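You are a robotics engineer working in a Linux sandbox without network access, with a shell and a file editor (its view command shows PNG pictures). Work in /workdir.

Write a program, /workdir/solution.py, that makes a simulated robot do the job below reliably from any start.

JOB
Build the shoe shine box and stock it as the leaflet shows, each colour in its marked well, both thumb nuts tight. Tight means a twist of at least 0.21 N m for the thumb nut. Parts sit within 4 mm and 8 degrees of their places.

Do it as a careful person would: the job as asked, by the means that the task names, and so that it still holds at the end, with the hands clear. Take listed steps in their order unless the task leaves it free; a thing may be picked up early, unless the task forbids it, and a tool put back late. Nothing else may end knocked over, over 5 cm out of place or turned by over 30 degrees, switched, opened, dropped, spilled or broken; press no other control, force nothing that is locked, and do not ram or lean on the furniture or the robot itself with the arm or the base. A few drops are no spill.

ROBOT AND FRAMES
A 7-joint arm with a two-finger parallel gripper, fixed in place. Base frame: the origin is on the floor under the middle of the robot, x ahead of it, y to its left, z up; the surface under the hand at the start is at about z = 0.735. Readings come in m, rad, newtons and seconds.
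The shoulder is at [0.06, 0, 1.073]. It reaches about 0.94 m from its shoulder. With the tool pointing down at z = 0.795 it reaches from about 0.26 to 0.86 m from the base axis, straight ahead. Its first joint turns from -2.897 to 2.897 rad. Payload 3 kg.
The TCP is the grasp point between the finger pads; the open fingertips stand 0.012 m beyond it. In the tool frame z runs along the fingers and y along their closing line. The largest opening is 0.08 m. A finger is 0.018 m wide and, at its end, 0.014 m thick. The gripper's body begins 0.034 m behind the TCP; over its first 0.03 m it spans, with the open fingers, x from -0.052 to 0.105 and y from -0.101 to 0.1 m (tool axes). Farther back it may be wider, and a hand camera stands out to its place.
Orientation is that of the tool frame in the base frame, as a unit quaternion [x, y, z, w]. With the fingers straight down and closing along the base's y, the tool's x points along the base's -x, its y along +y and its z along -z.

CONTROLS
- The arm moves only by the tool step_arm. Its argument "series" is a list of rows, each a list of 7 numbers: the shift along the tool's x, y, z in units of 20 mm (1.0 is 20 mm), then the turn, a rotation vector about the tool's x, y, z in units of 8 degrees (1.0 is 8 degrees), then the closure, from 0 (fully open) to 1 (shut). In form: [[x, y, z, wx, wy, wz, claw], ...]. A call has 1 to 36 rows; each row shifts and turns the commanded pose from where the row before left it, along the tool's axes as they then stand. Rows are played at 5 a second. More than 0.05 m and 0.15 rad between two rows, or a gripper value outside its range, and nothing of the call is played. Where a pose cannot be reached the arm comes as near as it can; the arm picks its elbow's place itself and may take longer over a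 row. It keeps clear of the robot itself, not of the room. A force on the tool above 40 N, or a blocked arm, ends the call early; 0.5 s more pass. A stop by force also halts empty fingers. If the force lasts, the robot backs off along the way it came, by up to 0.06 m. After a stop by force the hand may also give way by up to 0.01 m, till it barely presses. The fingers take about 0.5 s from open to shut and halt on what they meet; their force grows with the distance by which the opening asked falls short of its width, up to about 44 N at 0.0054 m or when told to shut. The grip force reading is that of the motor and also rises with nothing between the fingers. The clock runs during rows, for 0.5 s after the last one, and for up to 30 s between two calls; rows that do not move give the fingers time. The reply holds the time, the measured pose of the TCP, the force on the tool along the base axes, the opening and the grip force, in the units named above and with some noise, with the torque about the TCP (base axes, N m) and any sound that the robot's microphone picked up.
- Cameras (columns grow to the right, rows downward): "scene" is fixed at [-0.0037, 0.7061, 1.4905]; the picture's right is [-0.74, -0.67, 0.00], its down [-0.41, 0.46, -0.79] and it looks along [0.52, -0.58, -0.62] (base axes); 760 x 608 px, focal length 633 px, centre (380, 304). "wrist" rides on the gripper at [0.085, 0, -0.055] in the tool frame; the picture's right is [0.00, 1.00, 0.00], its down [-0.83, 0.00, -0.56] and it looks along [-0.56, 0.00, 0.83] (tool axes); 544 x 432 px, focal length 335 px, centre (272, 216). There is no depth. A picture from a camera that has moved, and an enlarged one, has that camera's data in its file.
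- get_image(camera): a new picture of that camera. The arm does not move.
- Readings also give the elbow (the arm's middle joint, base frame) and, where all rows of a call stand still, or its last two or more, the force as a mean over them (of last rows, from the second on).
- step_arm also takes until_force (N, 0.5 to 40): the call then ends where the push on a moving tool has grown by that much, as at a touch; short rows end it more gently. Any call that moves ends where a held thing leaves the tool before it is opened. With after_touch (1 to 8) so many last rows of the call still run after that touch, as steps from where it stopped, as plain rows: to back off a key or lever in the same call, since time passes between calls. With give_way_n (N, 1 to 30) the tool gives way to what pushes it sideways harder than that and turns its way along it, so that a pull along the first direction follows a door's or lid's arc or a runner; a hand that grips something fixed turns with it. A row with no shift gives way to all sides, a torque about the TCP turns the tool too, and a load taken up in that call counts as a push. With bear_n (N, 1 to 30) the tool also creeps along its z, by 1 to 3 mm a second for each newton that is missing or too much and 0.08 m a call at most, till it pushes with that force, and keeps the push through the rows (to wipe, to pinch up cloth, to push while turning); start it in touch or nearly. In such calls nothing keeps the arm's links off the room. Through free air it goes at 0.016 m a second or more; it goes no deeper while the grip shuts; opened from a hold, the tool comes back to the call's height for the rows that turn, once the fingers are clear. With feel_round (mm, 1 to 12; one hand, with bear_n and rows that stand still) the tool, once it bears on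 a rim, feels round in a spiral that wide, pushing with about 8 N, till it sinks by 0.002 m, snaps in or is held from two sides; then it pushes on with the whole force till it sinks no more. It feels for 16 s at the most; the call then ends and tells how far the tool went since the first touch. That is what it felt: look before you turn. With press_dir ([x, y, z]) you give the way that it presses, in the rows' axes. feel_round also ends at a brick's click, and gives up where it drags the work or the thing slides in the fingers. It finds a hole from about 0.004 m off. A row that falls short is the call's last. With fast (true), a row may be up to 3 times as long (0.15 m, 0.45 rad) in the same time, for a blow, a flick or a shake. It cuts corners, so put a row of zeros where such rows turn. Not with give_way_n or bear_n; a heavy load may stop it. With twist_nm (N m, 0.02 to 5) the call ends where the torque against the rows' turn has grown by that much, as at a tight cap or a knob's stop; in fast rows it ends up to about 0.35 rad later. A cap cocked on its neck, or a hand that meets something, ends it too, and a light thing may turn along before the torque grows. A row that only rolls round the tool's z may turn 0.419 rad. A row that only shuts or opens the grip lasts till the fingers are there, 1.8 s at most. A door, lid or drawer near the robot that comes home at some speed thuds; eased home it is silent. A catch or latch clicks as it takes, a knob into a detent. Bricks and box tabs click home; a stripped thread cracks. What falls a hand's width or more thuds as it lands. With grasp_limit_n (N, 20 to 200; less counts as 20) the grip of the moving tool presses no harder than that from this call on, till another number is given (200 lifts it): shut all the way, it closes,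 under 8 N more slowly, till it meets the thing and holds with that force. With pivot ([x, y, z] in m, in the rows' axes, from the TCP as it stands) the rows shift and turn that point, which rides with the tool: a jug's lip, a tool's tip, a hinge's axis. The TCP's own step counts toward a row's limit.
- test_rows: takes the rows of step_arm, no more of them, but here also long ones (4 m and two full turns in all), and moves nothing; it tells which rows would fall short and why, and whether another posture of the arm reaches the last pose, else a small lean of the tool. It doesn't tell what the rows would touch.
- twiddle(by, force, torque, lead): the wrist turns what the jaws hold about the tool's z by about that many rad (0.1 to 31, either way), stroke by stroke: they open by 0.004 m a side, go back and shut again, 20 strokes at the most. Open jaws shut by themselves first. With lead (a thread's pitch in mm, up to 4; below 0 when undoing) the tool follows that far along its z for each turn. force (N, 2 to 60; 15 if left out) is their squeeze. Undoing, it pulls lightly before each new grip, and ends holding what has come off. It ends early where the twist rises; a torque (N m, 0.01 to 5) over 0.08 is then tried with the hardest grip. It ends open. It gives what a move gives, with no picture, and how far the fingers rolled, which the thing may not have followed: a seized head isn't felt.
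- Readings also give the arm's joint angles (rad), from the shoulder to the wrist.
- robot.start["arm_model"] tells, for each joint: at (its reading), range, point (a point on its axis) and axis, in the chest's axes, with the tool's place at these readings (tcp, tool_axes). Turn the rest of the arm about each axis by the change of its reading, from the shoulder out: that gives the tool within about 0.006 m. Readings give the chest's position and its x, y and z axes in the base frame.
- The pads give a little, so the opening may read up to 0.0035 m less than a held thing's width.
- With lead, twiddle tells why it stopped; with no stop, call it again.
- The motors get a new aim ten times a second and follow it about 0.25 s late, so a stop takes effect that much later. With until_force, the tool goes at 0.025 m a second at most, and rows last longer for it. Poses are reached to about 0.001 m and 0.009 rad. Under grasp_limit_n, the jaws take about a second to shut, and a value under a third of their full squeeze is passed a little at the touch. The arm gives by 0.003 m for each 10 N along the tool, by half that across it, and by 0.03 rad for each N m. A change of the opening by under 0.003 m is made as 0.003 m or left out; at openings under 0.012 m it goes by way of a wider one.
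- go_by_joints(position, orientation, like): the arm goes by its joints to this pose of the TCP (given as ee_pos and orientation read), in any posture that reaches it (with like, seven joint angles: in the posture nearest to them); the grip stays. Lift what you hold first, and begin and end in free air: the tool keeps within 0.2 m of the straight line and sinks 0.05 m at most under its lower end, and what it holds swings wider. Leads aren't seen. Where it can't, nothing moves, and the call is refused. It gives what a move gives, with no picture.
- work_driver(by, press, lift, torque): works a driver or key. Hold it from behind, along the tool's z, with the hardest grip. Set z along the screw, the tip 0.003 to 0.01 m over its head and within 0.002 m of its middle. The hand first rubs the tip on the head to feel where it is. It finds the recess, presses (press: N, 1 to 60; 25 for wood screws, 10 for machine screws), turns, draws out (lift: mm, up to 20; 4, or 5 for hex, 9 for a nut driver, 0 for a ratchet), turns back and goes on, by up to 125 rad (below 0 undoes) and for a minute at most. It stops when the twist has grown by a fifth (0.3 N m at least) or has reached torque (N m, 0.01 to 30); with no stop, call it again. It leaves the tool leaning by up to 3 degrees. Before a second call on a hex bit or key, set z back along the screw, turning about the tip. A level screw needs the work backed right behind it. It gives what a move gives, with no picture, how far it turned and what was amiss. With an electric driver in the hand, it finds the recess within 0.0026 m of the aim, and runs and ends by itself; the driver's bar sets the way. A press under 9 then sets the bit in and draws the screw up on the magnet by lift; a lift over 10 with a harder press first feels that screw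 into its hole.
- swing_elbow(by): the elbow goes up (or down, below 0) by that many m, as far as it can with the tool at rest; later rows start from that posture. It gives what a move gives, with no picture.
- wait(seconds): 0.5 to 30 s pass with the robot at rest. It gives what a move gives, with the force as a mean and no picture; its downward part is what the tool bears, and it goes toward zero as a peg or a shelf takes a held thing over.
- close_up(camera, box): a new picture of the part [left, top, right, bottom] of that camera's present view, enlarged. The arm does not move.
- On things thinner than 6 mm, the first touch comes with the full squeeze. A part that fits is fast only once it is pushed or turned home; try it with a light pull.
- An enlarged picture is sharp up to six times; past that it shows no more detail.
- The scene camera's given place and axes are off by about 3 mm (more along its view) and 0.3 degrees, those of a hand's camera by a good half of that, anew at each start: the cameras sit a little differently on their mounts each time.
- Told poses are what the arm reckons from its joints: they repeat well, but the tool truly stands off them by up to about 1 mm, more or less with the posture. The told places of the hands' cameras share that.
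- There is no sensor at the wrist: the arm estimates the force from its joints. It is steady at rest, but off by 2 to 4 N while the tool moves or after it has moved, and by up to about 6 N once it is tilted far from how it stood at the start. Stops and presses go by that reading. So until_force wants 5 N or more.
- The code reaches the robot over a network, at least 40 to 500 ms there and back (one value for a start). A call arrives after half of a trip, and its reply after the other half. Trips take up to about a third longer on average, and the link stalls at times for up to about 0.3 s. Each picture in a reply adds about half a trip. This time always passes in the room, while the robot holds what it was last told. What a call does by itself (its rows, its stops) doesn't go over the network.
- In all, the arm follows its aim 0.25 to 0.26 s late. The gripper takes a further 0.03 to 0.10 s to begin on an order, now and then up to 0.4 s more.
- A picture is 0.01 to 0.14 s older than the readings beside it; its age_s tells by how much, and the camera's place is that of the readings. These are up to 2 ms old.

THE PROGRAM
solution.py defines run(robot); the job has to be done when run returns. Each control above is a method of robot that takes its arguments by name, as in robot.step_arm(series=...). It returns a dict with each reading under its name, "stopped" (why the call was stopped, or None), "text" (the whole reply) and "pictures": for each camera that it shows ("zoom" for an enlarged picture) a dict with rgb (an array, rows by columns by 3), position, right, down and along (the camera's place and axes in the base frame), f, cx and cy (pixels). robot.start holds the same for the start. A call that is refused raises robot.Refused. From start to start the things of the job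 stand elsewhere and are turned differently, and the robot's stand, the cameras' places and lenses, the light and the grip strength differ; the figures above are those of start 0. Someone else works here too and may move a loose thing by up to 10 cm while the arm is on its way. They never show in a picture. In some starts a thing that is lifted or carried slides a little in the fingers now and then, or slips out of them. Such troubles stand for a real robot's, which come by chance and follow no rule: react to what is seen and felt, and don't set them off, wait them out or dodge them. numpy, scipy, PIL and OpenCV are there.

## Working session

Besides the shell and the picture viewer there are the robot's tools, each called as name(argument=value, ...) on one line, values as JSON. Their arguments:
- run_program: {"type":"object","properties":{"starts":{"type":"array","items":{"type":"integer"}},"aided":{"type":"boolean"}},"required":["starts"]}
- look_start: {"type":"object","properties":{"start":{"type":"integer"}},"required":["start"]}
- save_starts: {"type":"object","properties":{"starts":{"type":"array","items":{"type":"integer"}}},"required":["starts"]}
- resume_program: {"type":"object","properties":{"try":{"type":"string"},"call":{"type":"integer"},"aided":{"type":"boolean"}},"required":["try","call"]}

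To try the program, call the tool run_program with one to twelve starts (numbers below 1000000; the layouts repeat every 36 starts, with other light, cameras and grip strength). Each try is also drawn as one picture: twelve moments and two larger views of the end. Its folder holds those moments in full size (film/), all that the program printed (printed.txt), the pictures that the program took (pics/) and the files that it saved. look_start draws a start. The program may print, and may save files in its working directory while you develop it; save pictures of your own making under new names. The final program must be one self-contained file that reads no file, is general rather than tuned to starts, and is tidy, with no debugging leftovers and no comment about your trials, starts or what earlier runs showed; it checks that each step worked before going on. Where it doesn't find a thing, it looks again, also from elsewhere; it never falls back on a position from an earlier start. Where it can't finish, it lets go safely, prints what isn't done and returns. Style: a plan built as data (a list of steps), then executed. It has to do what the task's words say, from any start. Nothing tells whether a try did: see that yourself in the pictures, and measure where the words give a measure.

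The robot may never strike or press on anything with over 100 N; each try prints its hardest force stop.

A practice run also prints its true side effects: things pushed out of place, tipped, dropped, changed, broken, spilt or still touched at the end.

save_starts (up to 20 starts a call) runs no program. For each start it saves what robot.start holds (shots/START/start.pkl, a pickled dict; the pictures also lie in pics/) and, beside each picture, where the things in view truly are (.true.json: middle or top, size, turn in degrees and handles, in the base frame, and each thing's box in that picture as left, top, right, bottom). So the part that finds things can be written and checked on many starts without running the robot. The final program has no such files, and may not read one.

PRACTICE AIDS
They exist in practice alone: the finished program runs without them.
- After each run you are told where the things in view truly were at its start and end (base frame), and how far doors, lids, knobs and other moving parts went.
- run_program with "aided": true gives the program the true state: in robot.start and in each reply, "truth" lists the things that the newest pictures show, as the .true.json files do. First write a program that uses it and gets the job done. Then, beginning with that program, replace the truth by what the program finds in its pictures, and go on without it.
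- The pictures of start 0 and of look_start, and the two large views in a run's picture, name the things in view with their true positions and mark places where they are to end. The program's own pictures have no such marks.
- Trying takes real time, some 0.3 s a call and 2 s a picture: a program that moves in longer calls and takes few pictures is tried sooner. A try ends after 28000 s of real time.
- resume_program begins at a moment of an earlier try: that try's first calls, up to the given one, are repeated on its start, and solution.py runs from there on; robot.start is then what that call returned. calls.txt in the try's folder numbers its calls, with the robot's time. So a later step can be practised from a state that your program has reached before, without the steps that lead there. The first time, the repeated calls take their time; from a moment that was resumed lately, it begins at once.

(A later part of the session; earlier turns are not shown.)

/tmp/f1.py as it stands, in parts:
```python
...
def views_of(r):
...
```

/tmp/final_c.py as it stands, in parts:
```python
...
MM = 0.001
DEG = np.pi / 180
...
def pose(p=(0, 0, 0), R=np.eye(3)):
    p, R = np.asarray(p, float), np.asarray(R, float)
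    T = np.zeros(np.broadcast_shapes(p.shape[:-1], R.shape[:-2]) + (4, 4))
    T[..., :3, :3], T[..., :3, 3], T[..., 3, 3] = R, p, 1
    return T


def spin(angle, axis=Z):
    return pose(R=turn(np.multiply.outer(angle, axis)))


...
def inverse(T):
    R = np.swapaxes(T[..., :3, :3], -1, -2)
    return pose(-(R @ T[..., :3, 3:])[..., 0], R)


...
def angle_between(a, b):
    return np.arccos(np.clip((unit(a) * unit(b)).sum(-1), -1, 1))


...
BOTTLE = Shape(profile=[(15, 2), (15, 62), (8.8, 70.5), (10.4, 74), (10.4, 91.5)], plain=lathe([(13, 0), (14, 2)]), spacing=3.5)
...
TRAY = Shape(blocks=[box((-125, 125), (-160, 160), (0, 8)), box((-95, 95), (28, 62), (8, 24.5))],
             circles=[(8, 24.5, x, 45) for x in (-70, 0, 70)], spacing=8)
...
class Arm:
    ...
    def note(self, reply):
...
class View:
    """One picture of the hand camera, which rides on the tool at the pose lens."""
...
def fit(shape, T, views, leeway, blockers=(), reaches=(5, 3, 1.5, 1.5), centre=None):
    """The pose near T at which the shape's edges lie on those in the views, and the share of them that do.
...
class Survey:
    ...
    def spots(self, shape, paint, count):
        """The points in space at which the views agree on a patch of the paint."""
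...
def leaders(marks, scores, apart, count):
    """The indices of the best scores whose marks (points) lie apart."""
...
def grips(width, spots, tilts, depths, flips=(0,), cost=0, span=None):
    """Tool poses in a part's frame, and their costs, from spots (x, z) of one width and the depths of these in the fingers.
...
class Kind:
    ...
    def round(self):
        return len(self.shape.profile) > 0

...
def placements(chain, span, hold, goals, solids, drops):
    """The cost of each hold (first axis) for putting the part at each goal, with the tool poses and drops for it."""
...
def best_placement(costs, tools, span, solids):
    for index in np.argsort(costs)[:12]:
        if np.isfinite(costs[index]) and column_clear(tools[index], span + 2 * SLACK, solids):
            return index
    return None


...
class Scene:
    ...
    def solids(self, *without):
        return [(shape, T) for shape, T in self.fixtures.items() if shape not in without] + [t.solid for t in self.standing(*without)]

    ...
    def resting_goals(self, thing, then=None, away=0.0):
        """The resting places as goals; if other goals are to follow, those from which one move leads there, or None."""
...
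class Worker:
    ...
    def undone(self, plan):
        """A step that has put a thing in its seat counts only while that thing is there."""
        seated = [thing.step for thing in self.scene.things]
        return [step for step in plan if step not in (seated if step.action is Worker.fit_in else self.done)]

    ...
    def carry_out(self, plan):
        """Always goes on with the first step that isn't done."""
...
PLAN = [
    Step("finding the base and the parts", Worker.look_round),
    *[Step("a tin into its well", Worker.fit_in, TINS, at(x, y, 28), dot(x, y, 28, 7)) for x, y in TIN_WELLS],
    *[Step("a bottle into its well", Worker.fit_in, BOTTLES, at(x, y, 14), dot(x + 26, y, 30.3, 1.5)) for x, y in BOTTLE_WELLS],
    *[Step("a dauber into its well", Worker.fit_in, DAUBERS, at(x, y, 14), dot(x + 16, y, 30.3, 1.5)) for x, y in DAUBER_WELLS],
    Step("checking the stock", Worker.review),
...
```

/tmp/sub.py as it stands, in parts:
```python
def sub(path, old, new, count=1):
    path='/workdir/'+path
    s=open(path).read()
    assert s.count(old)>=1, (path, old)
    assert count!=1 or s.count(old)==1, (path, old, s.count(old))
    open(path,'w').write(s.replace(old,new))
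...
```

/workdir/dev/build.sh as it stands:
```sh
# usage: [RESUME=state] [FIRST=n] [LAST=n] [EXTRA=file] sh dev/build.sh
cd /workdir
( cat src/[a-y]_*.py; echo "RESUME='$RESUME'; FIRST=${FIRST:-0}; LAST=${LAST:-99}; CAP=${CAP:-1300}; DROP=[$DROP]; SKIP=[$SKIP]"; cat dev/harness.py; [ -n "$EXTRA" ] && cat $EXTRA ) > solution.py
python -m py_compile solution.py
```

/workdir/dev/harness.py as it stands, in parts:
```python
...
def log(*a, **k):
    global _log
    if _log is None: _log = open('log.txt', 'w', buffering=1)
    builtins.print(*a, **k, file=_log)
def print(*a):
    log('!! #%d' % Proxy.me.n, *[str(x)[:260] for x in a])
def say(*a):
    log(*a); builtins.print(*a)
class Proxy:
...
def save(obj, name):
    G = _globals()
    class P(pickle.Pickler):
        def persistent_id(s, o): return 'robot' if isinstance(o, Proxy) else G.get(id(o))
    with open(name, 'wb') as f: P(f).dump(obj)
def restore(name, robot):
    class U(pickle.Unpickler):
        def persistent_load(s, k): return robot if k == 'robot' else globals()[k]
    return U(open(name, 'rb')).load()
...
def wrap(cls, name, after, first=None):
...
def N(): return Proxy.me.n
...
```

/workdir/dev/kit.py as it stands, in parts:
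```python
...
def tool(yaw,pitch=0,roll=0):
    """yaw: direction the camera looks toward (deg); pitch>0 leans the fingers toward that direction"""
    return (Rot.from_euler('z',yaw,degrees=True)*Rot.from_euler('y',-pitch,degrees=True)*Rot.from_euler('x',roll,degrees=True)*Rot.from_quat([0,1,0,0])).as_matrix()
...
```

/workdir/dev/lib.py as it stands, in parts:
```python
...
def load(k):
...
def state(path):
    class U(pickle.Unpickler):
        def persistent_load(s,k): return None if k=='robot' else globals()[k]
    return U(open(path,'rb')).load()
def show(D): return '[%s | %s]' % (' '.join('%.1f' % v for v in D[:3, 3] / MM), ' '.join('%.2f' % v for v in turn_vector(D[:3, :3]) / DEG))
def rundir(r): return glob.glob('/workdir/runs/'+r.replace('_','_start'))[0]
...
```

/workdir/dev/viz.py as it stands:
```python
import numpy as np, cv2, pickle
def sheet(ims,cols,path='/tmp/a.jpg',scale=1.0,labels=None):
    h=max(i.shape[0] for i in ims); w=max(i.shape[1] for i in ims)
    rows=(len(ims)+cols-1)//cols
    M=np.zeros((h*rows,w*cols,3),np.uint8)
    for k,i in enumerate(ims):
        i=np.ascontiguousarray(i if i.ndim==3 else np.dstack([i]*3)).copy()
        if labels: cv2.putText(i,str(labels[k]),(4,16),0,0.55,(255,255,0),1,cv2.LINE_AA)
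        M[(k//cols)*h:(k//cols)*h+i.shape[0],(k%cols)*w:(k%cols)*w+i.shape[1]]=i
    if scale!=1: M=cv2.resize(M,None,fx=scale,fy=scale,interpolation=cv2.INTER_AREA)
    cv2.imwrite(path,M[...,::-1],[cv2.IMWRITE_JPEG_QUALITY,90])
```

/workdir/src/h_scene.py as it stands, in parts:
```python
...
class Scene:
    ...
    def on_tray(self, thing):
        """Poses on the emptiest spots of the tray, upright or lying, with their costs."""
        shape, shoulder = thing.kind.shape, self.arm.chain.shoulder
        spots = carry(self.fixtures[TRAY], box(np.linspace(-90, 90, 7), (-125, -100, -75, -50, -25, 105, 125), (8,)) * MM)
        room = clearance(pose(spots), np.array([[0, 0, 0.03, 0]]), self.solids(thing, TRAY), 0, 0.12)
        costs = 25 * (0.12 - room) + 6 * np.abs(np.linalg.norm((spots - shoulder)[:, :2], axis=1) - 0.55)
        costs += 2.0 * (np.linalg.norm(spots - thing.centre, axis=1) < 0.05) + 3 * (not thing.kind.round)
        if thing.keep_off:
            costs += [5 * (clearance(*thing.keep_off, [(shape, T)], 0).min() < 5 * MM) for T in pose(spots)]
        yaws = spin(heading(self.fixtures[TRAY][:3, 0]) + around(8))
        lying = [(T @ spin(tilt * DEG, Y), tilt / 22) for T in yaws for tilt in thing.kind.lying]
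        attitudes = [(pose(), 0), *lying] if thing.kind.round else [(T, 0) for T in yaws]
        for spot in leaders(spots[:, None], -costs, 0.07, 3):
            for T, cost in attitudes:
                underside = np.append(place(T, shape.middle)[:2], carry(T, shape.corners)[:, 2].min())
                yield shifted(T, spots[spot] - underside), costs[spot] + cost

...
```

```bash
cd /workdir && cat dev/harness.py; cat src/y_job.py src/z_run.py
```

```text
import pickle, io, time, traceback, builtins
np.set_printoptions(precision=2, suppress=True, linewidth=170)
_log = None
def log(*a, **k):
    global _log
    if _log is None: _log = open('log.txt', 'w', buffering=1)
    builtins.print(*a, **k, file=_log)
def print(*a):
    log('!! #%d' % Proxy.me.n, *[str(x)[:260] for x in a])
def say(*a):
    log(*a); builtins.print(*a)
class Proxy:
    def __init__(s, robot, n): s.r, s.n, s.Refused, s.start, s.known, s.inhand, s.scene, s.step = robot, n, robot.Refused, robot.start, [], None, None, 0; Proxy.me = s
    def watch(s, r):
        sc = s.scene
        if 'ee_pos' in r: s.T = pose(r['ee_pos'], Rotation.from_quat(r['orientation']).as_matrix())
        truth = [dict(dict(tilt=0, yaw=0), **t) for t in r.get('truth') or []]
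        if not truth or not hasattr(s, 'T'): return
        for name in {t['name'] for t in truth}:
            new = [t for t in truth if t['name'] == name]; old = [t for t in s.known if t['name'] == name]
            while len(old) < (2 if name in ('thumb nut', 'red side panel', 'green end panel') else 1):
                old.append(dict(name=name, centre=None)); s.known.append(old[-1])
            C = np.array([[0.06 if o['centre'] is None else np.linalg.norm(np.subtract(t['centre'], o['centre'])) for o in old] for t in new])
            for i, j in zip(*linear_sum_assignment(np.sqrt(C))):
                t, o = new[i], old[j]
                mine = sc and sc.held and sc.held.kind.name.split()[-1] in name and np.linalg.norm(place(s.T @ sc.in_hand, sc.held.kind.shape.middle) - t['centre']) < 0.04
                if mine:
                    c = place(inverse(s.T), t['centre']) / MM
                    if s.inhand is None or np.linalg.norm(c - s.inhand) > 1.8:
                        log('   T #%d held %s in tool %s, believed %s tilt %s' % (s.n, name, c.round(1), (place(sc.in_hand, sc.held.kind.shape.middle) / MM).round(1), t['tilt'])); s.inhand = c
                elif o['centre'] is not None and (C[i, j] > 0.004 or abs(t['tilt'] - o['tilt']) > 6):
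                    log('   T #%d %s moved %s -> %s tilt %s -> %s yaw %s -> %s (tcp %s)' % (s.n, name, o['centre'], t['centre'], o['tilt'], t['tilt'], o['yaw'], t['yaw'], s.T[:3, 3].round(2)))
                elif o['centre'] is not None: continue
                o.update(t)
        if not (sc and sc.held): s.inhand = None
    def __getattr__(s, name):
        def f(**k):
            s.n += 1
            if s.n > CAP: log('!! CAP'); raise SystemExit
            r = getattr(s.r, name)(**k)
            s.last = r
            extra = [l[:110] for l in r['text'].split('\n') if l.split(':')[0] not in ('time_s','ee_pos','orientation','ft_force','mean force','moment','finger_gap','grip_force','joint angles','elbow','chest position','chest axes', "joints allow a turn about the tool's z of", 'strokes')]
            if extra and 'ft_force' in r: log('   #%d %s: %s' % (s.n, name, ' / '.join(extra)), r['ft_force'], r['moment'])
            s.watch(r)
            return r
        return f
for _i, _s in enumerate(PLAN): globals()['STEP%d' % _i] = _s
del _s
def _globals(): return {id(v): k for k, v in globals().items() if isinstance(v, (type, Shape, Kind, Step)) and (not isinstance(v, type) or v.__module__ == __name__)}
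def save(obj, name):
    G = _globals()
    class P(pickle.Pickler):
        def persistent_id(s, o): return 'robot' if isinstance(o, Proxy) else G.get(id(o))
    with open(name, 'wb') as f: P(f).dump(obj)
def restore(name, robot):
    class U(pickle.Unpickler):
        def persistent_load(s, k): return robot if k == 'robot' else globals()[k]
    return U(open(name, 'rb')).load()
def show(D): return '[%s | %s]' % (' '.join('%.1f' % v for v in D[:3, 3] / MM), ' '.join('%.2f' % v for v in turn_vector(D[:3, :3]) / DEG))
def wrap(cls, name, after, first=None):
    old = getattr(cls, name)
    def new(self, *a, **k):
        before = (self.fixtures.get(BASE), self.in_hand) if cls is Scene else None
        if first: first(self, *a, **k)
        r = old(self, *a, **k)
        if after: after(self, before, r, *a, **k)
        return r
    setattr(cls, name, new)
def N(): return Proxy.me.n
Arm.force = property(lambda a: np.array(a.reply.get('mean force', a.reply['ft_force'])))
def overlay(scene, view, items, tag):
    im = view.rgb.copy()
    for shape, T, bl in items:
        p = carry(T, shape.edges(place(inverse(T), view.eye))[0]); p = p[view.shows(p, bl)]
        for u in view.project(p): cv2.circle(im, (int(u[0] * 16), int(u[1] * 16)), 10, (0, 255, 0), -1, cv2.LINE_AA, 4)
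    cv2.imwrite('v%04d_%s.jpg' % (view.n, tag), im[..., ::-1], [cv2.IMWRITE_JPEG_QUALITY, 85])
def _pic(s, b, v, *a):
    v.n = N()
    meta = View.__new__(View); meta.__dict__.update(v.__dict__); meta.rgb = None; meta.blurs = {}
    save((meta, s.fixtures, s.things, s.held, s.in_hand, Proxy.me.last.get('truth')), 'p%04d.pkl' % v.n)
wrap(Scene, 'picture', _pic)
def _refit(s, b, f, thing, views, *a, **k):
    log('   #%d refit %s q%.2f n%d %s tilt %.0f' % (N(), thing, f.quality, f.count, show(inverse(thing.pose) @ f.pose), angle_between(f.pose[:3, 2], Z) / DEG))
    for v in views[-2:]: overlay(s, v, [(thing.kind.shape, f.pose, s.blockers(thing))], 'r')
wrap(Scene, 'refit', _refit)
wrap(Scene, 'refit_base', lambda s, b, f, views: log('   #%d base %s q%.2f %s' % (N(), f, fit(BASE, s.base, views, [0] * 6, s.blockers(BASE), (1.2,)).quality, show(inverse(b[0]) @ s.base))))
def _load(s, b, f, views, *a, **k):
    log('   #%d load q%.2f n%d %s' % (N(), f.quality, f.count, show(inverse(b[1]) @ s.in_hand)))
    overlay(s, views[0], [(s.held.kind.shape, f.pose, []), (BASE, s.base, s.blockers(BASE))], 'l')
wrap(Scene, 'refit_load', _load)
def listing(s): return '; '.join('%s %s' % (t, None if t.pose is None else '%s t%.0f' % ((place(inverse(s.base), t.centre) / MM).round().astype(int), angle_between(t.pose[:3, 2], Z) / DEG)) for t in s.things if not t.step)
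wrap(Scene, 'explore', lambda s, *a: log('explored: cpu %.0f' % time.process_time(), 'fixtures', len(s.fixtures), 'mount', show(inverse(s.told_lens) @ s.lens), list(s.marks.values()), '\n   ', listing(s)))
_identify = identify
def identify(survey, wanted, *a):
    _identify(survey, wanted, *a)
    log('   #%d identify' % N(), ['%s %s' % (t, None if t.pose is None else '%s t%.0f' % (t.centre, angle_between(t.pose[:3, 2], Z) / DEG)) for t in wanted] if len(wanted) < 4 else '')
def _locate(s, b, f, thing, views):
    log('   #%d locate %s q%.2f n%d %s tilt %.0f' % (N(), thing, f.quality, f.count, show(inverse(thing.pose) @ f.pose), angle_between(f.pose[:3, 2], Z) / DEG))
    for v in views[-2:]: overlay(s, v, [(thing.kind.shape, f.pose, s.blockers(thing))], 'r')
wrap(Scene, 'locate', _locate)
wrap(Scene, 'lose', None, lambda s, t, near: log('!! #%d lost %s near %s' % (N(), t, near)))
wrap(Worker, 'settle', lambda s, b, r, goal, *a: log('   #%d settled %s' % (N(), show(inverse(goal) @ s.arm.tool))))
wrap(Worker, 'stir', lambda s, b, r, *a: log('   #%d stirred %s force %s' % (N(), show(inverse(s.scene.base) @ s.scene.load), s.arm.force)))
wrap(Worker, 'take', lambda s, *a: log('   #%d gap %.1f' % (N(), s.arm.gap / MM)),
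     lambda s, t, move, *a: log('!  #%d take %s cost %.1f gap %.0f hold %s tool z %s' % (N(), t, move.cost, move.gap / MM, show(move.hold @ spin(np.pi, Y)), move.tool[:3, 2])))
wrap(Worker, 'release', None, lambda s: log('   #%d release at %s force %s' % (N(), show(inverse(s.scene.base) @ s.scene.load), s.arm.force)))
wrap(Worker, 'set_aside', None, lambda s, t, *a: log('!! #%d set aside %s' % (N(), t)))
wrap(Worker, 'push', None, lambda s, t, p: log('!! #%d push %s gap %.0f n %d move %s' % (N(), t, p.gap / MM, len(p.track), show(inverse(s.scene.base) @ p.end @ inverse(t.pose) @ s.scene.base))))
wrap(Worker, 'lift', lambda s, *a: log('   #%d lifted gap %.1f' % (N(), s.arm.gap / MM)), lambda s, *a: log('   #%d shut gap %.1f force %s' % (N(), s.arm.gap / MM, s.arm.force)))
wrap(Worker, 'make_room', None, lambda s, t, *a: (save(s, 's%04d.pkl' % N()), log('!! #%d make room %s' % (N(), t))))
wrap(Worker, 'set_down', None, lambda s, *a: log('!! #%d set down %s' % (N(), s.scene.held)))
wrap(Worker, 'advance', None, lambda s, t, *a: (save(s, 'a%04d.pkl' % N()), log('   #%d advance %s at %s cpu %.0f' % (N(), t, show(inverse(s.scene.base) @ t.pose), time.process_time()))))
wrap(Worker, 'withstands', lambda s, b, r: log('   #%d withstands %s gap %.1f' % (N(), r, s.arm.gap / MM)))
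wrap(Worker, 'straddle', lambda s, b, r, nut, *a: log('   #%d nut at %s' % (N(), show(inverse(s.scene.base) @ nut.pose))))
_travel = Scene.travel
def travel(s, q):
    P = Proxy.me
    if s.held and P.step in DROP:
        DROP.remove(P.step); arm = s.arm
        rng = np.random.default_rng(int(abs(arm.q[0]) * 1e5))
        stops = [arm.q, *route(arm.chain, arm.q, q, s.spheres(), s.solids(), s.floor)]
        way = arm.chain.forward(np.concatenate([np.linspace(a, b, 6)[1:] for a, b in zip(stops, stops[1:])]))[0]
        way = [T for a, b in zip([arm.aim, *way], way) for T in steps_between(a, b, 0.035)]
        k = rng.integers(0, len(way)); way = (way + [way[-1]] * 4)[:k + 5]
        arm.follow(way[:max(0, k - 6)]); rows = []
        for i in range(max(0, k - 6), len(way)):
            step = inverse(arm.aim) @ way[i]; arm.aim = way[i]
            rows.append([*(step[:3, 3] / 0.02).tolist(), *(turn_vector(step[:3, :3]) / (8 * DEG)).tolist(), 1.0 if i < k else max(0, 1 - (s.grips.width + 0.008) / OPEN)])
        arm.call('step_arm', series=rows); arm.grip(0, rows=3)
        log('!! #%d FORCED DROP of %s at %s' % (N(), s.held, (place(inverse(s.base), way[k][:3, 3]) / MM).round()))
    _travel(s, q)
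Scene.travel = travel
def _attempt(s, step):
    if PLAN.index(step) >= LAST: raise SystemExit
    save(s, 's%04d.pkl' % N())
    if Proxy.me.start.get('truth') is not None and PLAN.index(step): s.arm.robot.get_image(camera='scene')
    Proxy.me.step = PLAN.index(step)
    log('STEP %d %s %s call %d cpu %.0f' % (PLAN.index(step), s.scene.marks.get(step, ''), step.name, N(), time.process_time()))
wrap(Worker, 'attempt', None, _attempt)
def run(robot):
    robot = Proxy(robot, 0)
    if RESUME:
        global FIRST, LAST, SKIP
        options = []
        for spec in RESUME.split():
            run_, start_, n_, *rest = spec.split(':'); path = '/workdir/runs/%s_start%s/s%04d.pkl' % (run_, start_, int(n_))
            w = restore(path, robot); options.append((np.abs(w.arm.q - robot.start['joint angles']).max(), int(n_), rest, w))
        off, robot.n, rest, worker = min(options, key=lambda o: o[0]); log('resumed', off)
        if rest: FIRST, LAST = map(int, rest[:2])
    else:
        worker = Worker(Scene(Arm(robot), [Thing(k, p) for k, ps in STOCK.items() for p in ps]))
    robot.scene = worker.scene
    plan = [s for i, s in enumerate(PLAN) if i == 0 or (i >= FIRST and i not in SKIP)]
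    try: worker.carry_out(plan)
    except SystemExit: pass
    except Exception: log(traceback.format_exc()); builtins.print('CRASH')
    save(worker, 's%04d.pkl' % N())
    say('left', [PLAN.index(s) for s in worker.undone(plan) if PLAN.index(s) < LAST], 'calls', N(), 'cpu %.0f' % time.process_time())


# ---------------------------------------------------------------------------------------------- the job

@dataclass(eq=False)
class Step:
    """An action, the kind of part for it, its seat as a function of the scene, and the spot that shows which paint goes there."""
    name: str
    action: object
    kind: Kind = None
    seat: object = None
    mark: np.ndarray = None

    def goals(self, scene):
        return Goals(self.seat(scene) @ spin(around(self.kind.spins)), 0, self.kind.drops, self.kind.grips)


def at(x, y, z, degrees=0):
    return lambda scene: scene.base @ flat(x * MM, y * MM, degrees * DEG, z * MM)


def dot(x, y, z, radius):
    return ring(radius, z, x, y, 8) * MM


STOCK = {TINS: ["black", "brown", "cream"], BOTTLES: ["blue", "white"], DAUBERS: ["black", "brown", "cream"], SIDES: ["red"] * 2,
         DIVIDERS: ["yellow"], ENDS: ["green"] * 2, RESTS: ["black"], NUTS: ["yellow"] * 2}

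PLAN = [
    Step("finding the base and the parts", Worker.look_round),
    *[Step("a tin into its well", Worker.fit_in, TINS, at(x, y, 28), dot(x, y, 28, 7)) for x, y in TIN_WELLS],
    *[Step("a bottle into its well", Worker.fit_in, BOTTLES, at(x, y, 14), dot(x + 26, y, 30.3, 1.5)) for x, y in BOTTLE_WELLS],
    *[Step("a dauber into its well", Worker.fit_in, DAUBERS, at(x, y, 14), dot(x + 16, y, 30.3, 1.5)) for x, y in DAUBER_WELLS],
    Step("checking the stock", Worker.review),
    Step("the far side panel, cleats inward", Worker.fit_in, SIDES, at(0, 75.1, 14, 180)),
    Step("the near side panel, cleats inward", Worker.fit_in, SIDES, at(0, -75.1, 14)),
    Step("the divider between the cleats", Worker.fit_in, DIVIDERS, at(0, 0, 14, 90)),
    *[Step("an end panel into its slots", Worker.fit_in, ENDS, at(x, 0, 14, 90)) for x in (145.15, -145.15)],
    Step("checking the walls", Worker.review),
    Step("the foot rest onto the studs", Worker.fit_in, RESTS, at(0, 0, 139)),
    *[step for x, y in STUDS for step in (Step("a thumb nut onto its stud", Worker.fit_in, NUTS, at(x, y, 151 + THREAD / MM)),
                                          Step("a thumb nut tight", Worker.tighten, NUTS, at(x, y, 151)))],
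    Step("the first nut still tight", Worker.tighten, NUTS, at(*STUDS[0], 151)),
    Step("the hand clear", Worker.withdraw),
]


def run(robot):
    things = [Thing(kind, paint) for kind, paints in STOCK.items() for paint in paints]
    Worker(Scene(Arm(robot), things)).carry_out(PLAN)
```

```bash
cd /workdir && cat > /tmp/x12.py <<'E'
wrap(Worker, 'hover', lambda s, b, r, goals: (save((s, goals), 'h%04d.pkl' % N()), log('   #%d hover -> %s' % (N(), r))))
E
LAST=6 CAP=420 EXTRA=/tmp/x12.py sh dev/build.sh; cat dev/lib.py
```

```text
import sys,pickle,glob,time,os
sys.path.insert(0,'/workdir/dev')
from viz import *
for _f in sorted(glob.glob('/workdir/src/[a-y]_*.py')): exec(compile(open(_f).read(),_f,'exec'))
np.set_printoptions(precision=3,suppress=True,linewidth=170)
def logs():
    return {int(f.split('start')[1].split('/')[0]):f for f in sorted(glob.glob('/workdir/runs/01[0-3]*/log.pkl'))}
def load(k):
    L=pickle.load(open(logs()[k],'rb')); V=[]
    for p in L:
        v=View(p,p['T'],p['gap'],inverse(p['T'])@camera_pose(p)); v.tag=p['tag']; V.append(v)
    truth=[]
    for p in L:
        for t in p['truth'] or []:
            if not any(t['name']==u['name'] and np.allclose(t['centre'],u['centre'],atol=.004) for u in truth): truth.append(t)
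    return V,truth
def draw(view,things,blockers=(),scale=1):
    im=cv2.resize(view.rgb,None,fx=scale,fy=scale,interpolation=cv2.INTER_CUBIC)
    for shape,T in things:
        p=carry(T,shape.edges(place(inverse(T),view.eye))[0]); p=p[view.shows(p,blockers)]
        for u in (view.project(p)+.5)*scale-.5: cv2.circle(im,(int(u[0]*16),int(u[1]*16)),12,(0,255,0),-1,cv2.LINE_AA,4)
    return im
def ortho_img(view,T,xs,ys,z=0):
    P=np.stack(np.broadcast_arrays(xs[None,:],ys[:,None],z),-1)
    px=view.project(carry(T,P.reshape(-1,3)).reshape(P.shape))
    return sample(view.rgb,px)*view.frames(px)[...,None].astype(np.uint8)
def calibrated(k):
    V,truth=load(k)
    b=[t for t in truth if t['name']=='shine box base'][0]
    B=flat(*b['centre'][:2],b['yaw']*DEG)
    C=[v for v in V if v.tag[-1]!='z']
    f,m=calibrate(B,C,[])
    for v in V:
        if v not in C: v.pose=v.pose@m
    return V,truth,f,m
def crop(v,c,things=(),r=0.055,n=200):
    u=v.project(c); h=r*v.f/np.linalg.norm(c-v.eye); s=n/(2*h)
    im=cv2.warpAffine(v.rgb,np.array([[s,0,n/2-s*u[0]],[0,s,n/2-s*u[1]]]),(n,n),flags=cv2.INTER_CUBIC)
    for S,T in things:
        p=carry(T,S.edges(place(inverse(T),v.eye))[0])
        for w in (v.project(p)-u)*s+n/2: cv2.circle(im,(int(w[0]*16),int(w[1]*16)),8,(0,255,0),-1,cv2.LINE_AA,4)
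    return im
for _i, _s in enumerate(PLAN): globals()['STEP%d' % _i] = _s
def state(path):
    class U(pickle.Unpickler):
        def persistent_load(s,k): return None if k=='robot' else globals()[k]
    return U(open(path,'rb')).load()
def show(D): return '[%s | %s]' % (' '.join('%.1f' % v for v in D[:3, 3] / MM), ' '.join('%.2f' % v for v in turn_vector(D[:3, :3]) / DEG))
def rundir(r): return glob.glob('/workdir/runs/'+r.replace('_','_start'))[0]
def pic(r,n):
    d=rundir(r); v,fx,things,held,in_hand,truth=state(f'{d}/p{n:04d}.pkl')
    fs=sorted((f for f in glob.glob(f'{d}/pics/*.png') if 'scene' not in f and '/000_' not in f),key=lambda f:int(os.path.basename(f).split('_')[0]))
    ps=pics(r); v.rgb=cv2.imread(fs[len(fs)-len(ps)+ps.index(n)])[...,::-1].copy(); v.blurs={}
    v.fx,v.things,v.held,v.in_hand,v.truth=fx,things,held,in_hand,truth
    return v
def pics(r): return sorted(int(f[-8:-4]) for f in glob.glob(rundir(r)+'/p*.pkl'))
def worker(r,n):
    ns=[int(f[-8:-4]) for f in glob.glob(rundir(r)+'/s*.pkl')]; n=max(m for m in ns if m<=n)
    return state(f'{rundir(r)}/s{n:04d}.pkl')
```

run_program(starts=[236])

```text
start 236: the program ran to its end; ended at 500 s after 304 calls; force stops 0; side effects: none; picture: runs/078_start236/film.png
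truly, at the start (base frame, m): shine box base middle [0.467, 0.342, 0.818], turned -42.0 degrees; green end panel middle [0.101, 0.579, 0.805], turned 45.0 degrees; red side panel middle [0.269, 0.523, 0.769], turned 45.0 degrees; green end panel middle [0.213, 0.691, 0.805], turned 45.0 degrees; red side panel middle [0.314, 0.457, 0.761], turned -135.0 degrees; yellow divider middle [0.24, 0.552, 0.769], turned 45.0 degrees; foot rest middle [0.198, 0.594, 0.762], turned 45.0 degrees; black polish tin middle [0.653, -0.109, 0.75], turned 149.0 degrees; black dauber middle [0.711, 0.266, 0.787], turned 70.0 degrees; brown polish tin middle [0.743, 0.042, 0.753], turned -43.0 degrees; brown dauber middle [0.814, 0.107, 0.787], turned -114.0 degrees; cream polish tin middle [0.619, 0.007, 0.753], turned -45.0 degrees; cream dauber middle [0.709, 0.187, 0.787], turned -41.0 degrees; blue bottle middle [0.612, 0.173, 0.789], turned -137.0 degrees; white bottle middle [0.937, 0.157, 0.75], turned 135.0 degrees; thumb nut middle [0.549, 0.061, 0.751], turned -135.0 degrees
truly, at the end (base frame, m): shine box base middle [0.467, 0.342, 0.818], turned -42.0 degrees; green end panel middle [0.101, 0.579, 0.805], turned 45.0 degrees; red side panel middle [0.269, 0.523, 0.769], turned 45.0 degrees; green end panel middle [0.213, 0.691, 0.805], turned 45.0 degrees; red side panel middle [0.314, 0.457, 0.761], turned -135.0 degrees; foot rest middle [0.198, 0.594, 0.762], turned 45.0 degrees; black polish tin middle [0.472, 0.29, 0.773], turned -56.0 degrees; black dauber middle [0.711, 0.266, 0.787], turned 70.0 degrees; brown polish tin middle [0.519, 0.343, 0.773], turned -10.0 degrees; brown dauber middle [0.655, -0.042, 0.787], turned -128.0 degrees; cream polish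 tin middle [0.533, 0.282, 0.773], turned 49.0 degrees; cream dauber middle [0.709, 0.187, 0.787], turned -41.0 degrees; blue bottle middle [0.379, 0.374, 0.795], turned -179.0 degrees; white bottle middle [0.424, 0.426, 0.795], turned -96.0 degrees; thumb nut middle [0.549, 0.061, 0.751], turned -135.0 degrees; thumb nut middle [0.827, 0.046, 0.751], turned -73.0 degrees
left [] calls 304 cpu 69
```

```bash
cd /workdir && cat src/*.py > solution.py; grep -n "white\|hover\|load\|set down" runs/078_start236/log.txt | tail -40; ls runs/078_start236/*.pkl | grep -v /p0
```

```text
95:   #177 load q0.62 n102 [-0.0 -0.0 -0.0 | 0.08 -0.20 -0.00]
96:   #181 load q0.71 n103 [-0.1 -0.0 0.0 | -0.00 0.01 0.00]
97:   #181 hover -> (np.int64(0), np.float64(0.0))
99:   #195 refit white bottle q0.75 n417 [0.3 -0.1 0.2 | -0.02 0.02 -0.00] tilt 90
100:   #195 locate white bottle q0.75 n417 [0.3 -0.1 0.2 | -0.02 0.02 -0.00] tilt 90
101:   #195 advance white bottle at [471.1 127.8 14.6 | 3.98 125.80 125.04] cpu 50
102:!  #195 take white bottle cost 29.0 gap 44 hold [4.9 0.0 13.1 | 0.00 135.00 0.00] tool z [ 0.5   0.5  -0.71]
103:   #201 refit white bottle q0.68 n120 [1.4 -0.2 -0.2 | -0.06 -0.66 0.00] tilt 91
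104:   #201 refit white bottle q0.74 n533 [0.1 -0.1 -0.1 | -0.02 -0.03 0.00] tilt 90
105:   #203 refit white bottle q0.70 n131 [2.4 -0.2 -0.7 | -0.01 -0.55 0.00] tilt 91
106:   #203 refit white bottle q0.73 n664 [0.1 -0.0 -0.0 | 0.01 -0.01 0.00] tilt 90
110:!! #207 set down white bottle
111:   #208 load q0.67 n114 [0.1 -0.6 -0.0 | 0.00 -0.63 0.01]
112:   #216 load q0.67 n114 [0.0 0.0 0.0 | -0.00 -0.26 -0.01]
113:   #216 hover -> (np.int64(52), np.float64(0.0))
116:   #230 refit white bottle q0.68 n426 [-0.5 0.5 1.4 | 0.40 -0.08 -0.00] tilt 90
117:   #230 locate white bottle q0.68 n426 [-0.5 0.5 1.4 | 0.40 -0.08 -0.00] tilt 90
118:   #230 advance white bottle at [341.9 -77.5 23.3 | 32.78 -85.77 33.30] cpu 62
119:!  #230 take white bottle cost 11.2 gap 35 hold [-2.6 0.0 84.5 | 0.00 -60.00 0.00] tool z [ 0.5   0.   -0.86]
120:   #236 refit white bottle q0.69 n118 [-0.8 0.3 -0.0 | 0.20 0.22 0.00] tilt 90
121:   #236 refit white bottle q0.68 n547 [-0.0 0.1 0.0 | 0.04 -0.02 0.00] tilt 90
122:   #238 refit white bottle q0.76 n132 [-0.4 -0.0 -0.2 | 0.04 0.37 0.00] tilt 91
123:   #238 refit white bottle q0.69 n678 [-0.0 0.0 -0.1 | 0.02 0.10 -0.00] tilt 90
127:   #243 load q0.71 n107 [-0.4 0.2 -0.5 | 0.00 0.26 -0.00]
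128:   #250 load q0.69 n107 [-0.1 0.1 -0.0 | 0.15 0.13 -0.00]
129:   #250 hover -> (np.int64(15), np.float64(0.0))
130:   #251 load q0.69 n107 [-0.1 0.0 -0.0 | 0.04 0.09 -0.00]
132:   #253 load q0.68 n108 [-0.2 -0.0 -0.0 | 0.04 0.14 -0.00]
134:   #256 load q0.71 n108 [-0.0 -0.1 0.0 | -0.02 0.11 -0.00]
138:   #265 refit white bottle q0.00 n0 [0.0 0.0 0.0 | 0.00 0.00 0.00] tilt 0
139:   #265 locate white bottle q0.00 n0 [0.0 0.0 0.0 | 0.00 0.00 0.00] tilt 0
140:   #271 refit white bottle q0.72 n204 [0.8 0.4 0.3 | 0.12 0.03 0.00] tilt 0
141:   #271 locate white bottle q0.72 n204 [0.8 0.4 0.3 | 0.12 0.03 0.00] tilt 0
142:   #271 refit white bottle q0.72 n204 [-0.3 0.0 0.0 | 0.02 0.21 -0.00] tilt 0
143:   #271 locate white bottle q0.72 n204 [-0.3 0.0 0.0 | 0.02 0.21 -0.00] tilt 0
156:   #288 load q0.57 n109 [-0.3 -0.5 -0.0 | -0.22 -0.18 0.00]
157:   #292 load q0.61 n109 [0.1 -0.0 -0.0 | -0.08 -0.09 -0.00]
158:   #292 hover -> (np.int64(0), np.float64(0.0))
159:   #293 load q0.61 n109 [0.0 -0.0 -0.0 | -0.01 -0.05 -0.00]
161:   #295 load q0.63 n109 [-0.2 0.1 0.0 | 0.07 0.33 -0.00]
runs/078_start236/a0053.pkl
runs/078_start236/a0085.pkl
runs/078_start236/a0122.pkl
runs/078_start236/a0160.pkl
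runs/078_start236/a0166.pkl
runs/078_start236/a0195.pkl
runs/078_start236/a0230.pkl
runs/078_start236/a0277.pkl
runs/078_start236/h0068.pkl
runs/078_start236/h0100.pkl
runs/078_start236/h0139.pkl
runs/078_start236/h0181.pkl
runs/078_start236/h0216.pkl
runs/078_start236/h0250.pkl
runs/078_start236/h0292.pkl
runs/078_start236/s0000.pkl
runs/078_start236/s0047.pkl
runs/078_start236/s0079.pkl
runs/078_start236/s0111.pkl
runs/078_start236/s0151.pkl
runs/078_start236/s0160.pkl
runs/078_start236/s0271.pkl
runs/078_start236/s0304.pkl
```

```bash
cd /workdir && cat > /tmp/g1.py <<'E'
import sys; sys.path.insert(0,'/tmp'); sys.path.insert(0,'/workdir/dev')
from lib import *
import f1
w,goals=state('/workdir/runs/078_start236/h0216.pkl'); s=w.scene
print(show(s.in_hand), show(s.as_taken), s.grips.span)
print('goals',len(goals.poses), goals.drops)
for T,c in list(zip(goals.poses,goals.costs))[::8]: print(show(inverse(s.fixtures[TRAY])@T),round(c,1))
ih=s.in_hand
allg=s.resting_goals(s.held)
print(len(allg.poses))
for pitch in (-4,-3,-2,-1,0,1,2,3,4):
  for dz in (-2,0,2):
    h=pose(dz*MM*Z)@spin(pitch*DEG,Y)@ih
    out=[]
    for g in (goals,allg):
        costs,tools,drops=placements(s.arm.chain,s.grips.span,inverse(h)[None],g.poses,s.solids(),g.drops)
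        out.append((int(np.isfinite(costs).sum()),best_placement(g.costs+costs[0],tools[0],s.grips.span,s.solids())))
    print(pitch,dz,out)
V=f1.views_of('077_236')
for n in (282,291,292,294):
    v=V[n]; tool=v.pose@inverse(s.told_lens)
    v2=View(dict(__import__('json').load(open(rundir('077_236')+'/pics/%d_wrist.json'%n)),rgb=v.rgb),tool,0.028,s.lens)
    f=fit(BOTTLE,tool@ih,[v2],[3,3,3,3,3,0]); print(n,f.quality,show(inverse(tool)@f.pose),show(tool))
E
python3 /tmp/g1.py
```

```text
[-12.6 -0.5 -5.8 | 0.00 44.10 0.00] [-12.7 -0.0 -5.7 | 0.00 45.00 0.00] 0.03
goals 72 (0,)
[30.0 -25.0 8.0 | 0.00 -0.00 44.77] 0.0
[-15.8 -25.0 23.0 | 0.00 90.00 0.00] 10.9
[-2.4 -57.4 23.0 | -35.18 84.92 35.18] 16.7
[30.0 -70.8 23.0 | -69.28 69.28 69.28] 15.6
[-30.0 -75.0 8.0 | 0.00 -0.00 44.77] 0.2
[-62.4 -107.4 23.0 | -35.18 84.92 35.18] 10.7
[2.4 -42.6 23.0 | 100.84 41.77 -100.84] 15.4
[30.0 125.0 8.0 | 0.00 -0.00 44.77] 0.7
[-2.4 157.4 23.0 | 35.18 84.92 -35.18] 12.5
216
-4 -2 [(0, None), (0, None)]
-4 0 [(0, None), (0, None)]
-4 2 [(0, None), (0, None)]
-3 -2 [(0, None), (0, None)]
-3 0 [(0, None), (0, None)]
-3 2 [(0, None), (0, None)]
-2 -2 [(0, None), (0, None)]
-2 0 [(0, None), (0, None)]
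-2 2 [(0, None), (0, None)]
-1 -2 [(1, np.int64(52)), (1, np.int64(124))]
-1 0 [(1, np.int64(52)), (1, np.int64(124))]
-1 2 [(1, np.int64(52)), (1, np.int64(124))]
0 -2 [(0, None), (0, None)]
0 0 [(1, np.int64(52)), (1, np.int64(124))]
0 2 [(1, np.int64(52)), (1, np.int64(124))]
1 -2 [(0, None), (0, None)]
1 0 [(1, np.int64(52)), (1, np.int64(124))]
1 2 [(1, np.int64(52)), (1, np.int64(124))]
2 -2 [(0, None), (0, None)]
2 0 [(0, None), (0, None)]
2 2 [(0, None), (0, None)]
3 -2 [(0, None), (0, None)]
3 0 [(0, None), (0, None)]
3 2 [(0, None), (0, None)]
4 -2 [(0, None), (0, None)]
4 0 [(0, None), (0, None)]
4 2 [(0, None), (1, np.int64(180))]
282 0.7002206528204096 [-12.0 -0.3 -6.3 | 0.07 44.14 -0.03] [915.8 133.4 785.1 | -141.44 -58.17 -58.03]
291 0.6994282258905937 [-11.3 -0.2 -7.1 | 0.07 40.02 -0.03] [659.2 55.3 946.3 | 0.03 -135.01 0.25]
292 0.6986957222087189 [-11.3 -0.2 -7.1 | 0.08 40.04 -0.03] [659.2 55.4 946.3 | 0.03 -135.00 0.25]
294 0.7005028482784643 [-11.3 -0.2 -7.1 | 0.06 40.02 -0.02] [659.2 55.4 946.3 | 0.03 -135.00 0.25]
```

```bash
cd /workdir && python3 - <<'E'
import sys; sys.path.insert(0,'/tmp')
from sub import *
sub('src/h_scene.py','''        """Poses on the emptiest spots of the tray, upright or lying, with their costs."""''',
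'''        """Poses on the emptiest spots of the tray, upright, lying or, as a last resort, much as it is held, with their costs."""''')
sub('src/h_scene.py','''        for spot in leaders(spots[:, None], -costs, 0.07, 3):
''','''        if thing is self.held:
            attitudes += [(spin(yaw) @ self.arm.tool @ spin(tilt * DEG, Y) @ self.in_hand, 30 + abs(tilt))
                          for yaw in around(12) for tilt in (0, 10, -10, 25, -25)]
        for spot in leaders(spots[:, None], -costs, 0.07, 3):
''')
E
sed -n 1,200p src/c_arm.py | sed -n '/^class Arm/,$p'
cat > /tmp/g2.py <<'E'
import sys; sys.path.insert(0,'/tmp'); sys.path.insert(0,'/workdir/dev')
from lib import *
w,goals=state('/workdir/runs/078_start236/h0216.pkl'); s=w.scene
ih=s.in_hand
for pitch in (-30,-15,-8,-4,-2,0,2,4,8,15,30):
    s.in_hand=spin(pitch*DEG,Y)@ih
    t=time.process_time(); g=s.resting_goals(s.held)
    costs,tools,drops=placements(s.arm.chain,s.grips.span,inverse(s.in_hand)[None],g.poses,s.solids(),g.drops)
    b=best_placement(g.costs+costs[0],tools[0],s.grips.span,s.solids())
    print(pitch,len(g.poses),int(np.isfinite(costs).sum()),b is not None and (round(g.costs[b],1),round(costs[0,b],1),round(angle_between(g.poses[b][:3,2],Z)/DEG),(g.poses[b][:3,3]).round(3)),'%.1fs'%(time.process_time()-t))
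E
python3 /tmp/g2.py
```

```text
class Arm:
    """Moves the tool to poses. Rows are steps from the commanded pose, so that pose is kept beside the measured one."""

    def __init__(self, robot):
        self.robot = robot
        self.chain = Chain(robot.start["arm_model"], np.round(robot.start["chest position"], 3))
        self.claw, self.trim = 0.0, np.eye(3)
        self.note(robot.start)
        self.aim = self.before = self.tool

    def note(self, reply):
        self.reply = reply
        self.q, self.gap = np.array(reply["joint angles"]), reply["finger_gap"]
        told = Rotation.from_quat(reply["orientation"]).as_matrix()
        finer = self.chain.forward(self.q[None])[0][0, :3, :3]
        self.read_axes = finer if np.abs(finer - told).max() < 0.006 else told
        self.tool = pose(reply["ee_pos"], self.read_axes @ self.trim)
        return reply["stopped"]

    def retrim(self, axes):
        """Takes the tool's axes from a finer source; later readings go on from there."""
        self.trim, self.tool = self.read_axes.T @ axes, pose(self.tool[:3, 3], axes)

    def call(self, control, **arguments):
        self.before = self.tool
        try:
            return self.note(getattr(self.robot, control)(**arguments))
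        except self.robot.Refused as refusal:
            raise Trouble(f"{control} was refused: {refusal}") from None

    def follow(self, poses, **options):
        """Plays one row for each pose; returns why it stopped early, if it did."""
        for first in range(0, len(poses), 36):
            rows = []
            for T in poses[first:first + 36]:
                step = inverse(self.aim) @ T
                rows.append([*(step[:3, 3] / 0.02).tolist(), *(turn_vector(step[:3, :3]) / (8 * DEG)).tolist(), self.claw])
                self.aim = T
            try:
                stopped = self.call("step_arm", series=rows, **options)
            finally:
                distance, angle = gap_between(self.aim, self.tool)
                if distance > 2.5 * MM or angle > 0.02:
                    self.aim = self.tool
            if stopped:
                self.aim = self.tool
                return stopped
        return None

    def move(self, goal, stride=0.03, rest=0, **options):
        """A straight move, eased in and out where it is long."""
        way = list(steps_between(self.aim, goal, stride))
        if stride > 0.01 and gap_between(self.aim, goal)[0] > 0.015:
            way = [between(self.aim, way[0], 0.35), *way[:-1], between(goal, [self.aim, *way][-2], 0.3), goal]
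        return self.follow(way + [goal] * rest, **options)

    def jump(self, q):
        """Goes to a posture by the joints, or, if that is refused, by rows along the same way."""
        way = self.chain.forward(np.linspace(self.q, q, 3 + int(np.abs(q - self.q).sum() / 0.12)))[0]
        goal = way[-1]
        try:
            stopped = self.call("go_by_joints", position=goal[:3, 3].tolist(), like=q.tolist(),
                                orientation=Rotation.from_matrix(goal[:3, :3]).as_quat().tolist())
        except Trouble:
            return self.follow([T for a, b in zip(way, way[1:]) for T in steps_between(a, b, 0.045)])
        self.aim = self.tool if stopped or gap_between(goal, self.tool)[0] > 2.5 * MM else goal
        return stopped

    def grip(self, gap, rows=1, **options):
        self.claw = float(np.clip(1 - gap / OPEN, 0, 1))
        return self.follow([self.aim] * rows, **options)

    def pause(self, seconds=0.5):
        self.call("wait", seconds=seconds)

-30 1656 175 (np.float64(30.2), np.float64(0.7), 120, array([0.607, 0.021, 0.798])) 0.7s
-15 1656 70 (np.float64(30.7), np.float64(0.4), 105, array([0.81 , 0.111, 0.777])) 0.5s
-8 1656 48 (np.float64(30.7), np.float64(1.5), 98, array([0.81 , 0.11 , 0.767])) 0.4s
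-4 1656 37 (np.float64(30.2), np.float64(2.8), 94, array([0.672, 0.056, 0.763])) 0.4s
-2 1656 35 (np.float64(30.2), np.float64(4.0), 92, array([0.587, 0.032, 0.761])) 0.4s
0 1656 38 (np.float64(4.3), np.float64(2.3), 90, array([0.672, 0.056, 0.758])) 0.4s
2 1656 21 (np.float64(30.2), np.float64(2.6), 88, array([0.672, 0.056, 0.758])) 0.5s
4 1656 21 (np.float64(30.2), np.float64(2.7), 86, array([0.672, 0.056, 0.758])) 0.4s
8 1656 20 (np.float64(4.8), np.float64(0.6), 90, array([0.81 , 0.11 , 0.758])) 0.4s
15 1656 18 (np.float64(4.8), np.float64(0.5), 90, array([0.81 , 0.11 , 0.758])) 0.4s
30 1656 18 (np.float64(4.1), np.float64(0.2), 90, array([0.736, 0.081, 0.758])) 0.6s
```

```bash
cd /workdir && cat > /tmp/x13.py <<'E'
def run(robot):
    robot = Proxy(robot, 252)
    worker, _ = restore('/workdir/runs/078_start236/h0216.pkl', robot)
    arm = worker.arm; arm.note(robot.start); arm.aim = arm.before = arm.tool
    robot.scene = worker.scene
    plan = list(PLAN)
    try: worker.carry_out(plan)
    except SystemExit: pass
    except Exception: log(traceback.format_exc()); builtins.print('CRASH')
    say('left', [PLAN.index(s) for s in worker.undone(plan) if PLAN.index(s) < LAST], 'calls', N(), 'cpu %.0f' % time.process_time())
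E
LAST=6 CAP=460 EXTRA=/tmp/x13.py sh dev/build.sh
```

```text
(no output)
```

resume_program(try="077_start236", call=252)

```text
start 236: the program ran to its end; ended at 628 s after 123 calls; force stops 0; side effects: none; picture: runs/079_start236/film.png
truly, at the start (base frame, m): shine box base middle [0.467, 0.342, 0.818], turned -42.0 degrees; green end panel middle [0.101, 0.579, 0.805], turned 45.0 degrees; red side panel middle [0.269, 0.523, 0.769], turned 45.0 degrees; green end panel middle [0.213, 0.691, 0.805], turned 45.0 degrees; red side panel middle [0.314, 0.457, 0.761], turned -135.0 degrees; yellow divider middle [0.24, 0.552, 0.769], turned 45.0 degrees; foot rest middle [0.198, 0.594, 0.762], turned 45.0 degrees; black polish tin middle [0.653, -0.109, 0.75], turned 149.0 degrees; black dauber middle [0.711, 0.266, 0.787], turned 70.0 degrees; brown polish tin middle [0.743, 0.042, 0.753], turned -43.0 degrees; brown dauber middle [0.814, 0.107, 0.787], turned -114.0 degrees; cream polish tin middle [0.619, 0.007, 0.753], turned -45.0 degrees; cream dauber middle [0.709, 0.187, 0.787], turned -41.0 degrees; blue bottle middle [0.612, 0.173, 0.789], turned -137.0 degrees; white bottle middle [0.937, 0.157, 0.75], turned 135.0 degrees; thumb nut middle [0.549, 0.061, 0.751], turned -135.0 degrees
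truly, at the end (base frame, m): shine box base middle [0.467, 0.342, 0.818], turned -42.0 degrees; green end panel middle [0.101, 0.579, 0.805], turned 45.0 degrees; red side panel middle [0.269, 0.523, 0.769], turned 45.0 degrees; green end panel middle [0.213, 0.691, 0.805], turned 45.0 degrees; red side panel middle [0.314, 0.457, 0.761], turned -135.0 degrees; foot rest middle [0.198, 0.594, 0.762], turned 45.0 degrees; black polish tin middle [0.473, 0.29, 0.773], turned -62.0 degrees; black dauber middle [0.711, 0.266, 0.787], turned 70.0 degrees; brown polish tin middle [0.519, 0.343, 0.773], turned -52.0 degrees; brown dauber middle [0.654, -0.043, 0.787], turned -129.0 degrees; cream polish tin middle [0.533, 0.282, 0.773], turned 48.0 degrees; cream dauber middle [0.709, 0.187, 0.787], turned -41.0 degrees; blue bottle middle [0.379, 0.375, 0.795], turned -179.0 degrees; white bottle middle [0.423, 0.425, 0.795], turned -90.0 degrees; thumb nut middle [0.549, 0.061, 0.751], turned -135.0 degrees; thumb nut middle [0.827, 0.046, 0.751], turned -73.0 degrees
left [] calls 375 cpu 25
```

```bash
cd /workdir && cat src/*.py > solution.py; python3 -m py_compile solution.py; awk 'length>140' solution.py | wc -l; grep -n "!\|STEP" runs/079_start236/log.txt | head -30; cat runs/077_start229/printed.txt
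```

```text
0
1:STEP 4 white a bottle into its well call 252 cpu 2
3:!! #253 set down white bottle
8:!! #263 a bottle into its well: it could not be put in as it was held
9:STEP 4 white a bottle into its well call 263 cpu 3
14:!  #281 take white bottle cost 20.2 gap 35 hold [-7.0 0.0 83.0 | -0.00 -90.00 -0.00] tool z [-0.13  0.22 -0.97]
22:!! #291 set down white bottle
29:!  #310 take white bottle cost 7.6 gap 44 hold [-1.5 0.0 51.3 | 0.00 -50.00 0.00] tool z [-0.   -0.65 -0.76]
49:STEP 5 blue a bottle into its well call 342 cpu 22
53:!  #348 take blue bottle cost 0.2 gap 35 hold [0.5 0.0 86.0 | 0.00 10.00 0.00] tool z [-0.17 -0.   -0.98]
a dauber into its well: the brown dauber has left the fingers
the near side panel, cleats inward: the red side panel does not go into the rack
the near side panel, cleats inward: the red side panel does not go into the rack
the near side panel, cleats inward: it could not be put in as it was held
The box is built and stocked, and both nuts are tight.
```

```bash
cd /workdir && cp solution.py /tmp/final_d.py && tail -5 solution.py
```

```text
def run(robot):
    things = [Thing(kind, paint) for kind, paints in STOCK.items() for paint in paints]
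    Worker(Scene(Arm(robot), things)).carry_out(PLAN)
```

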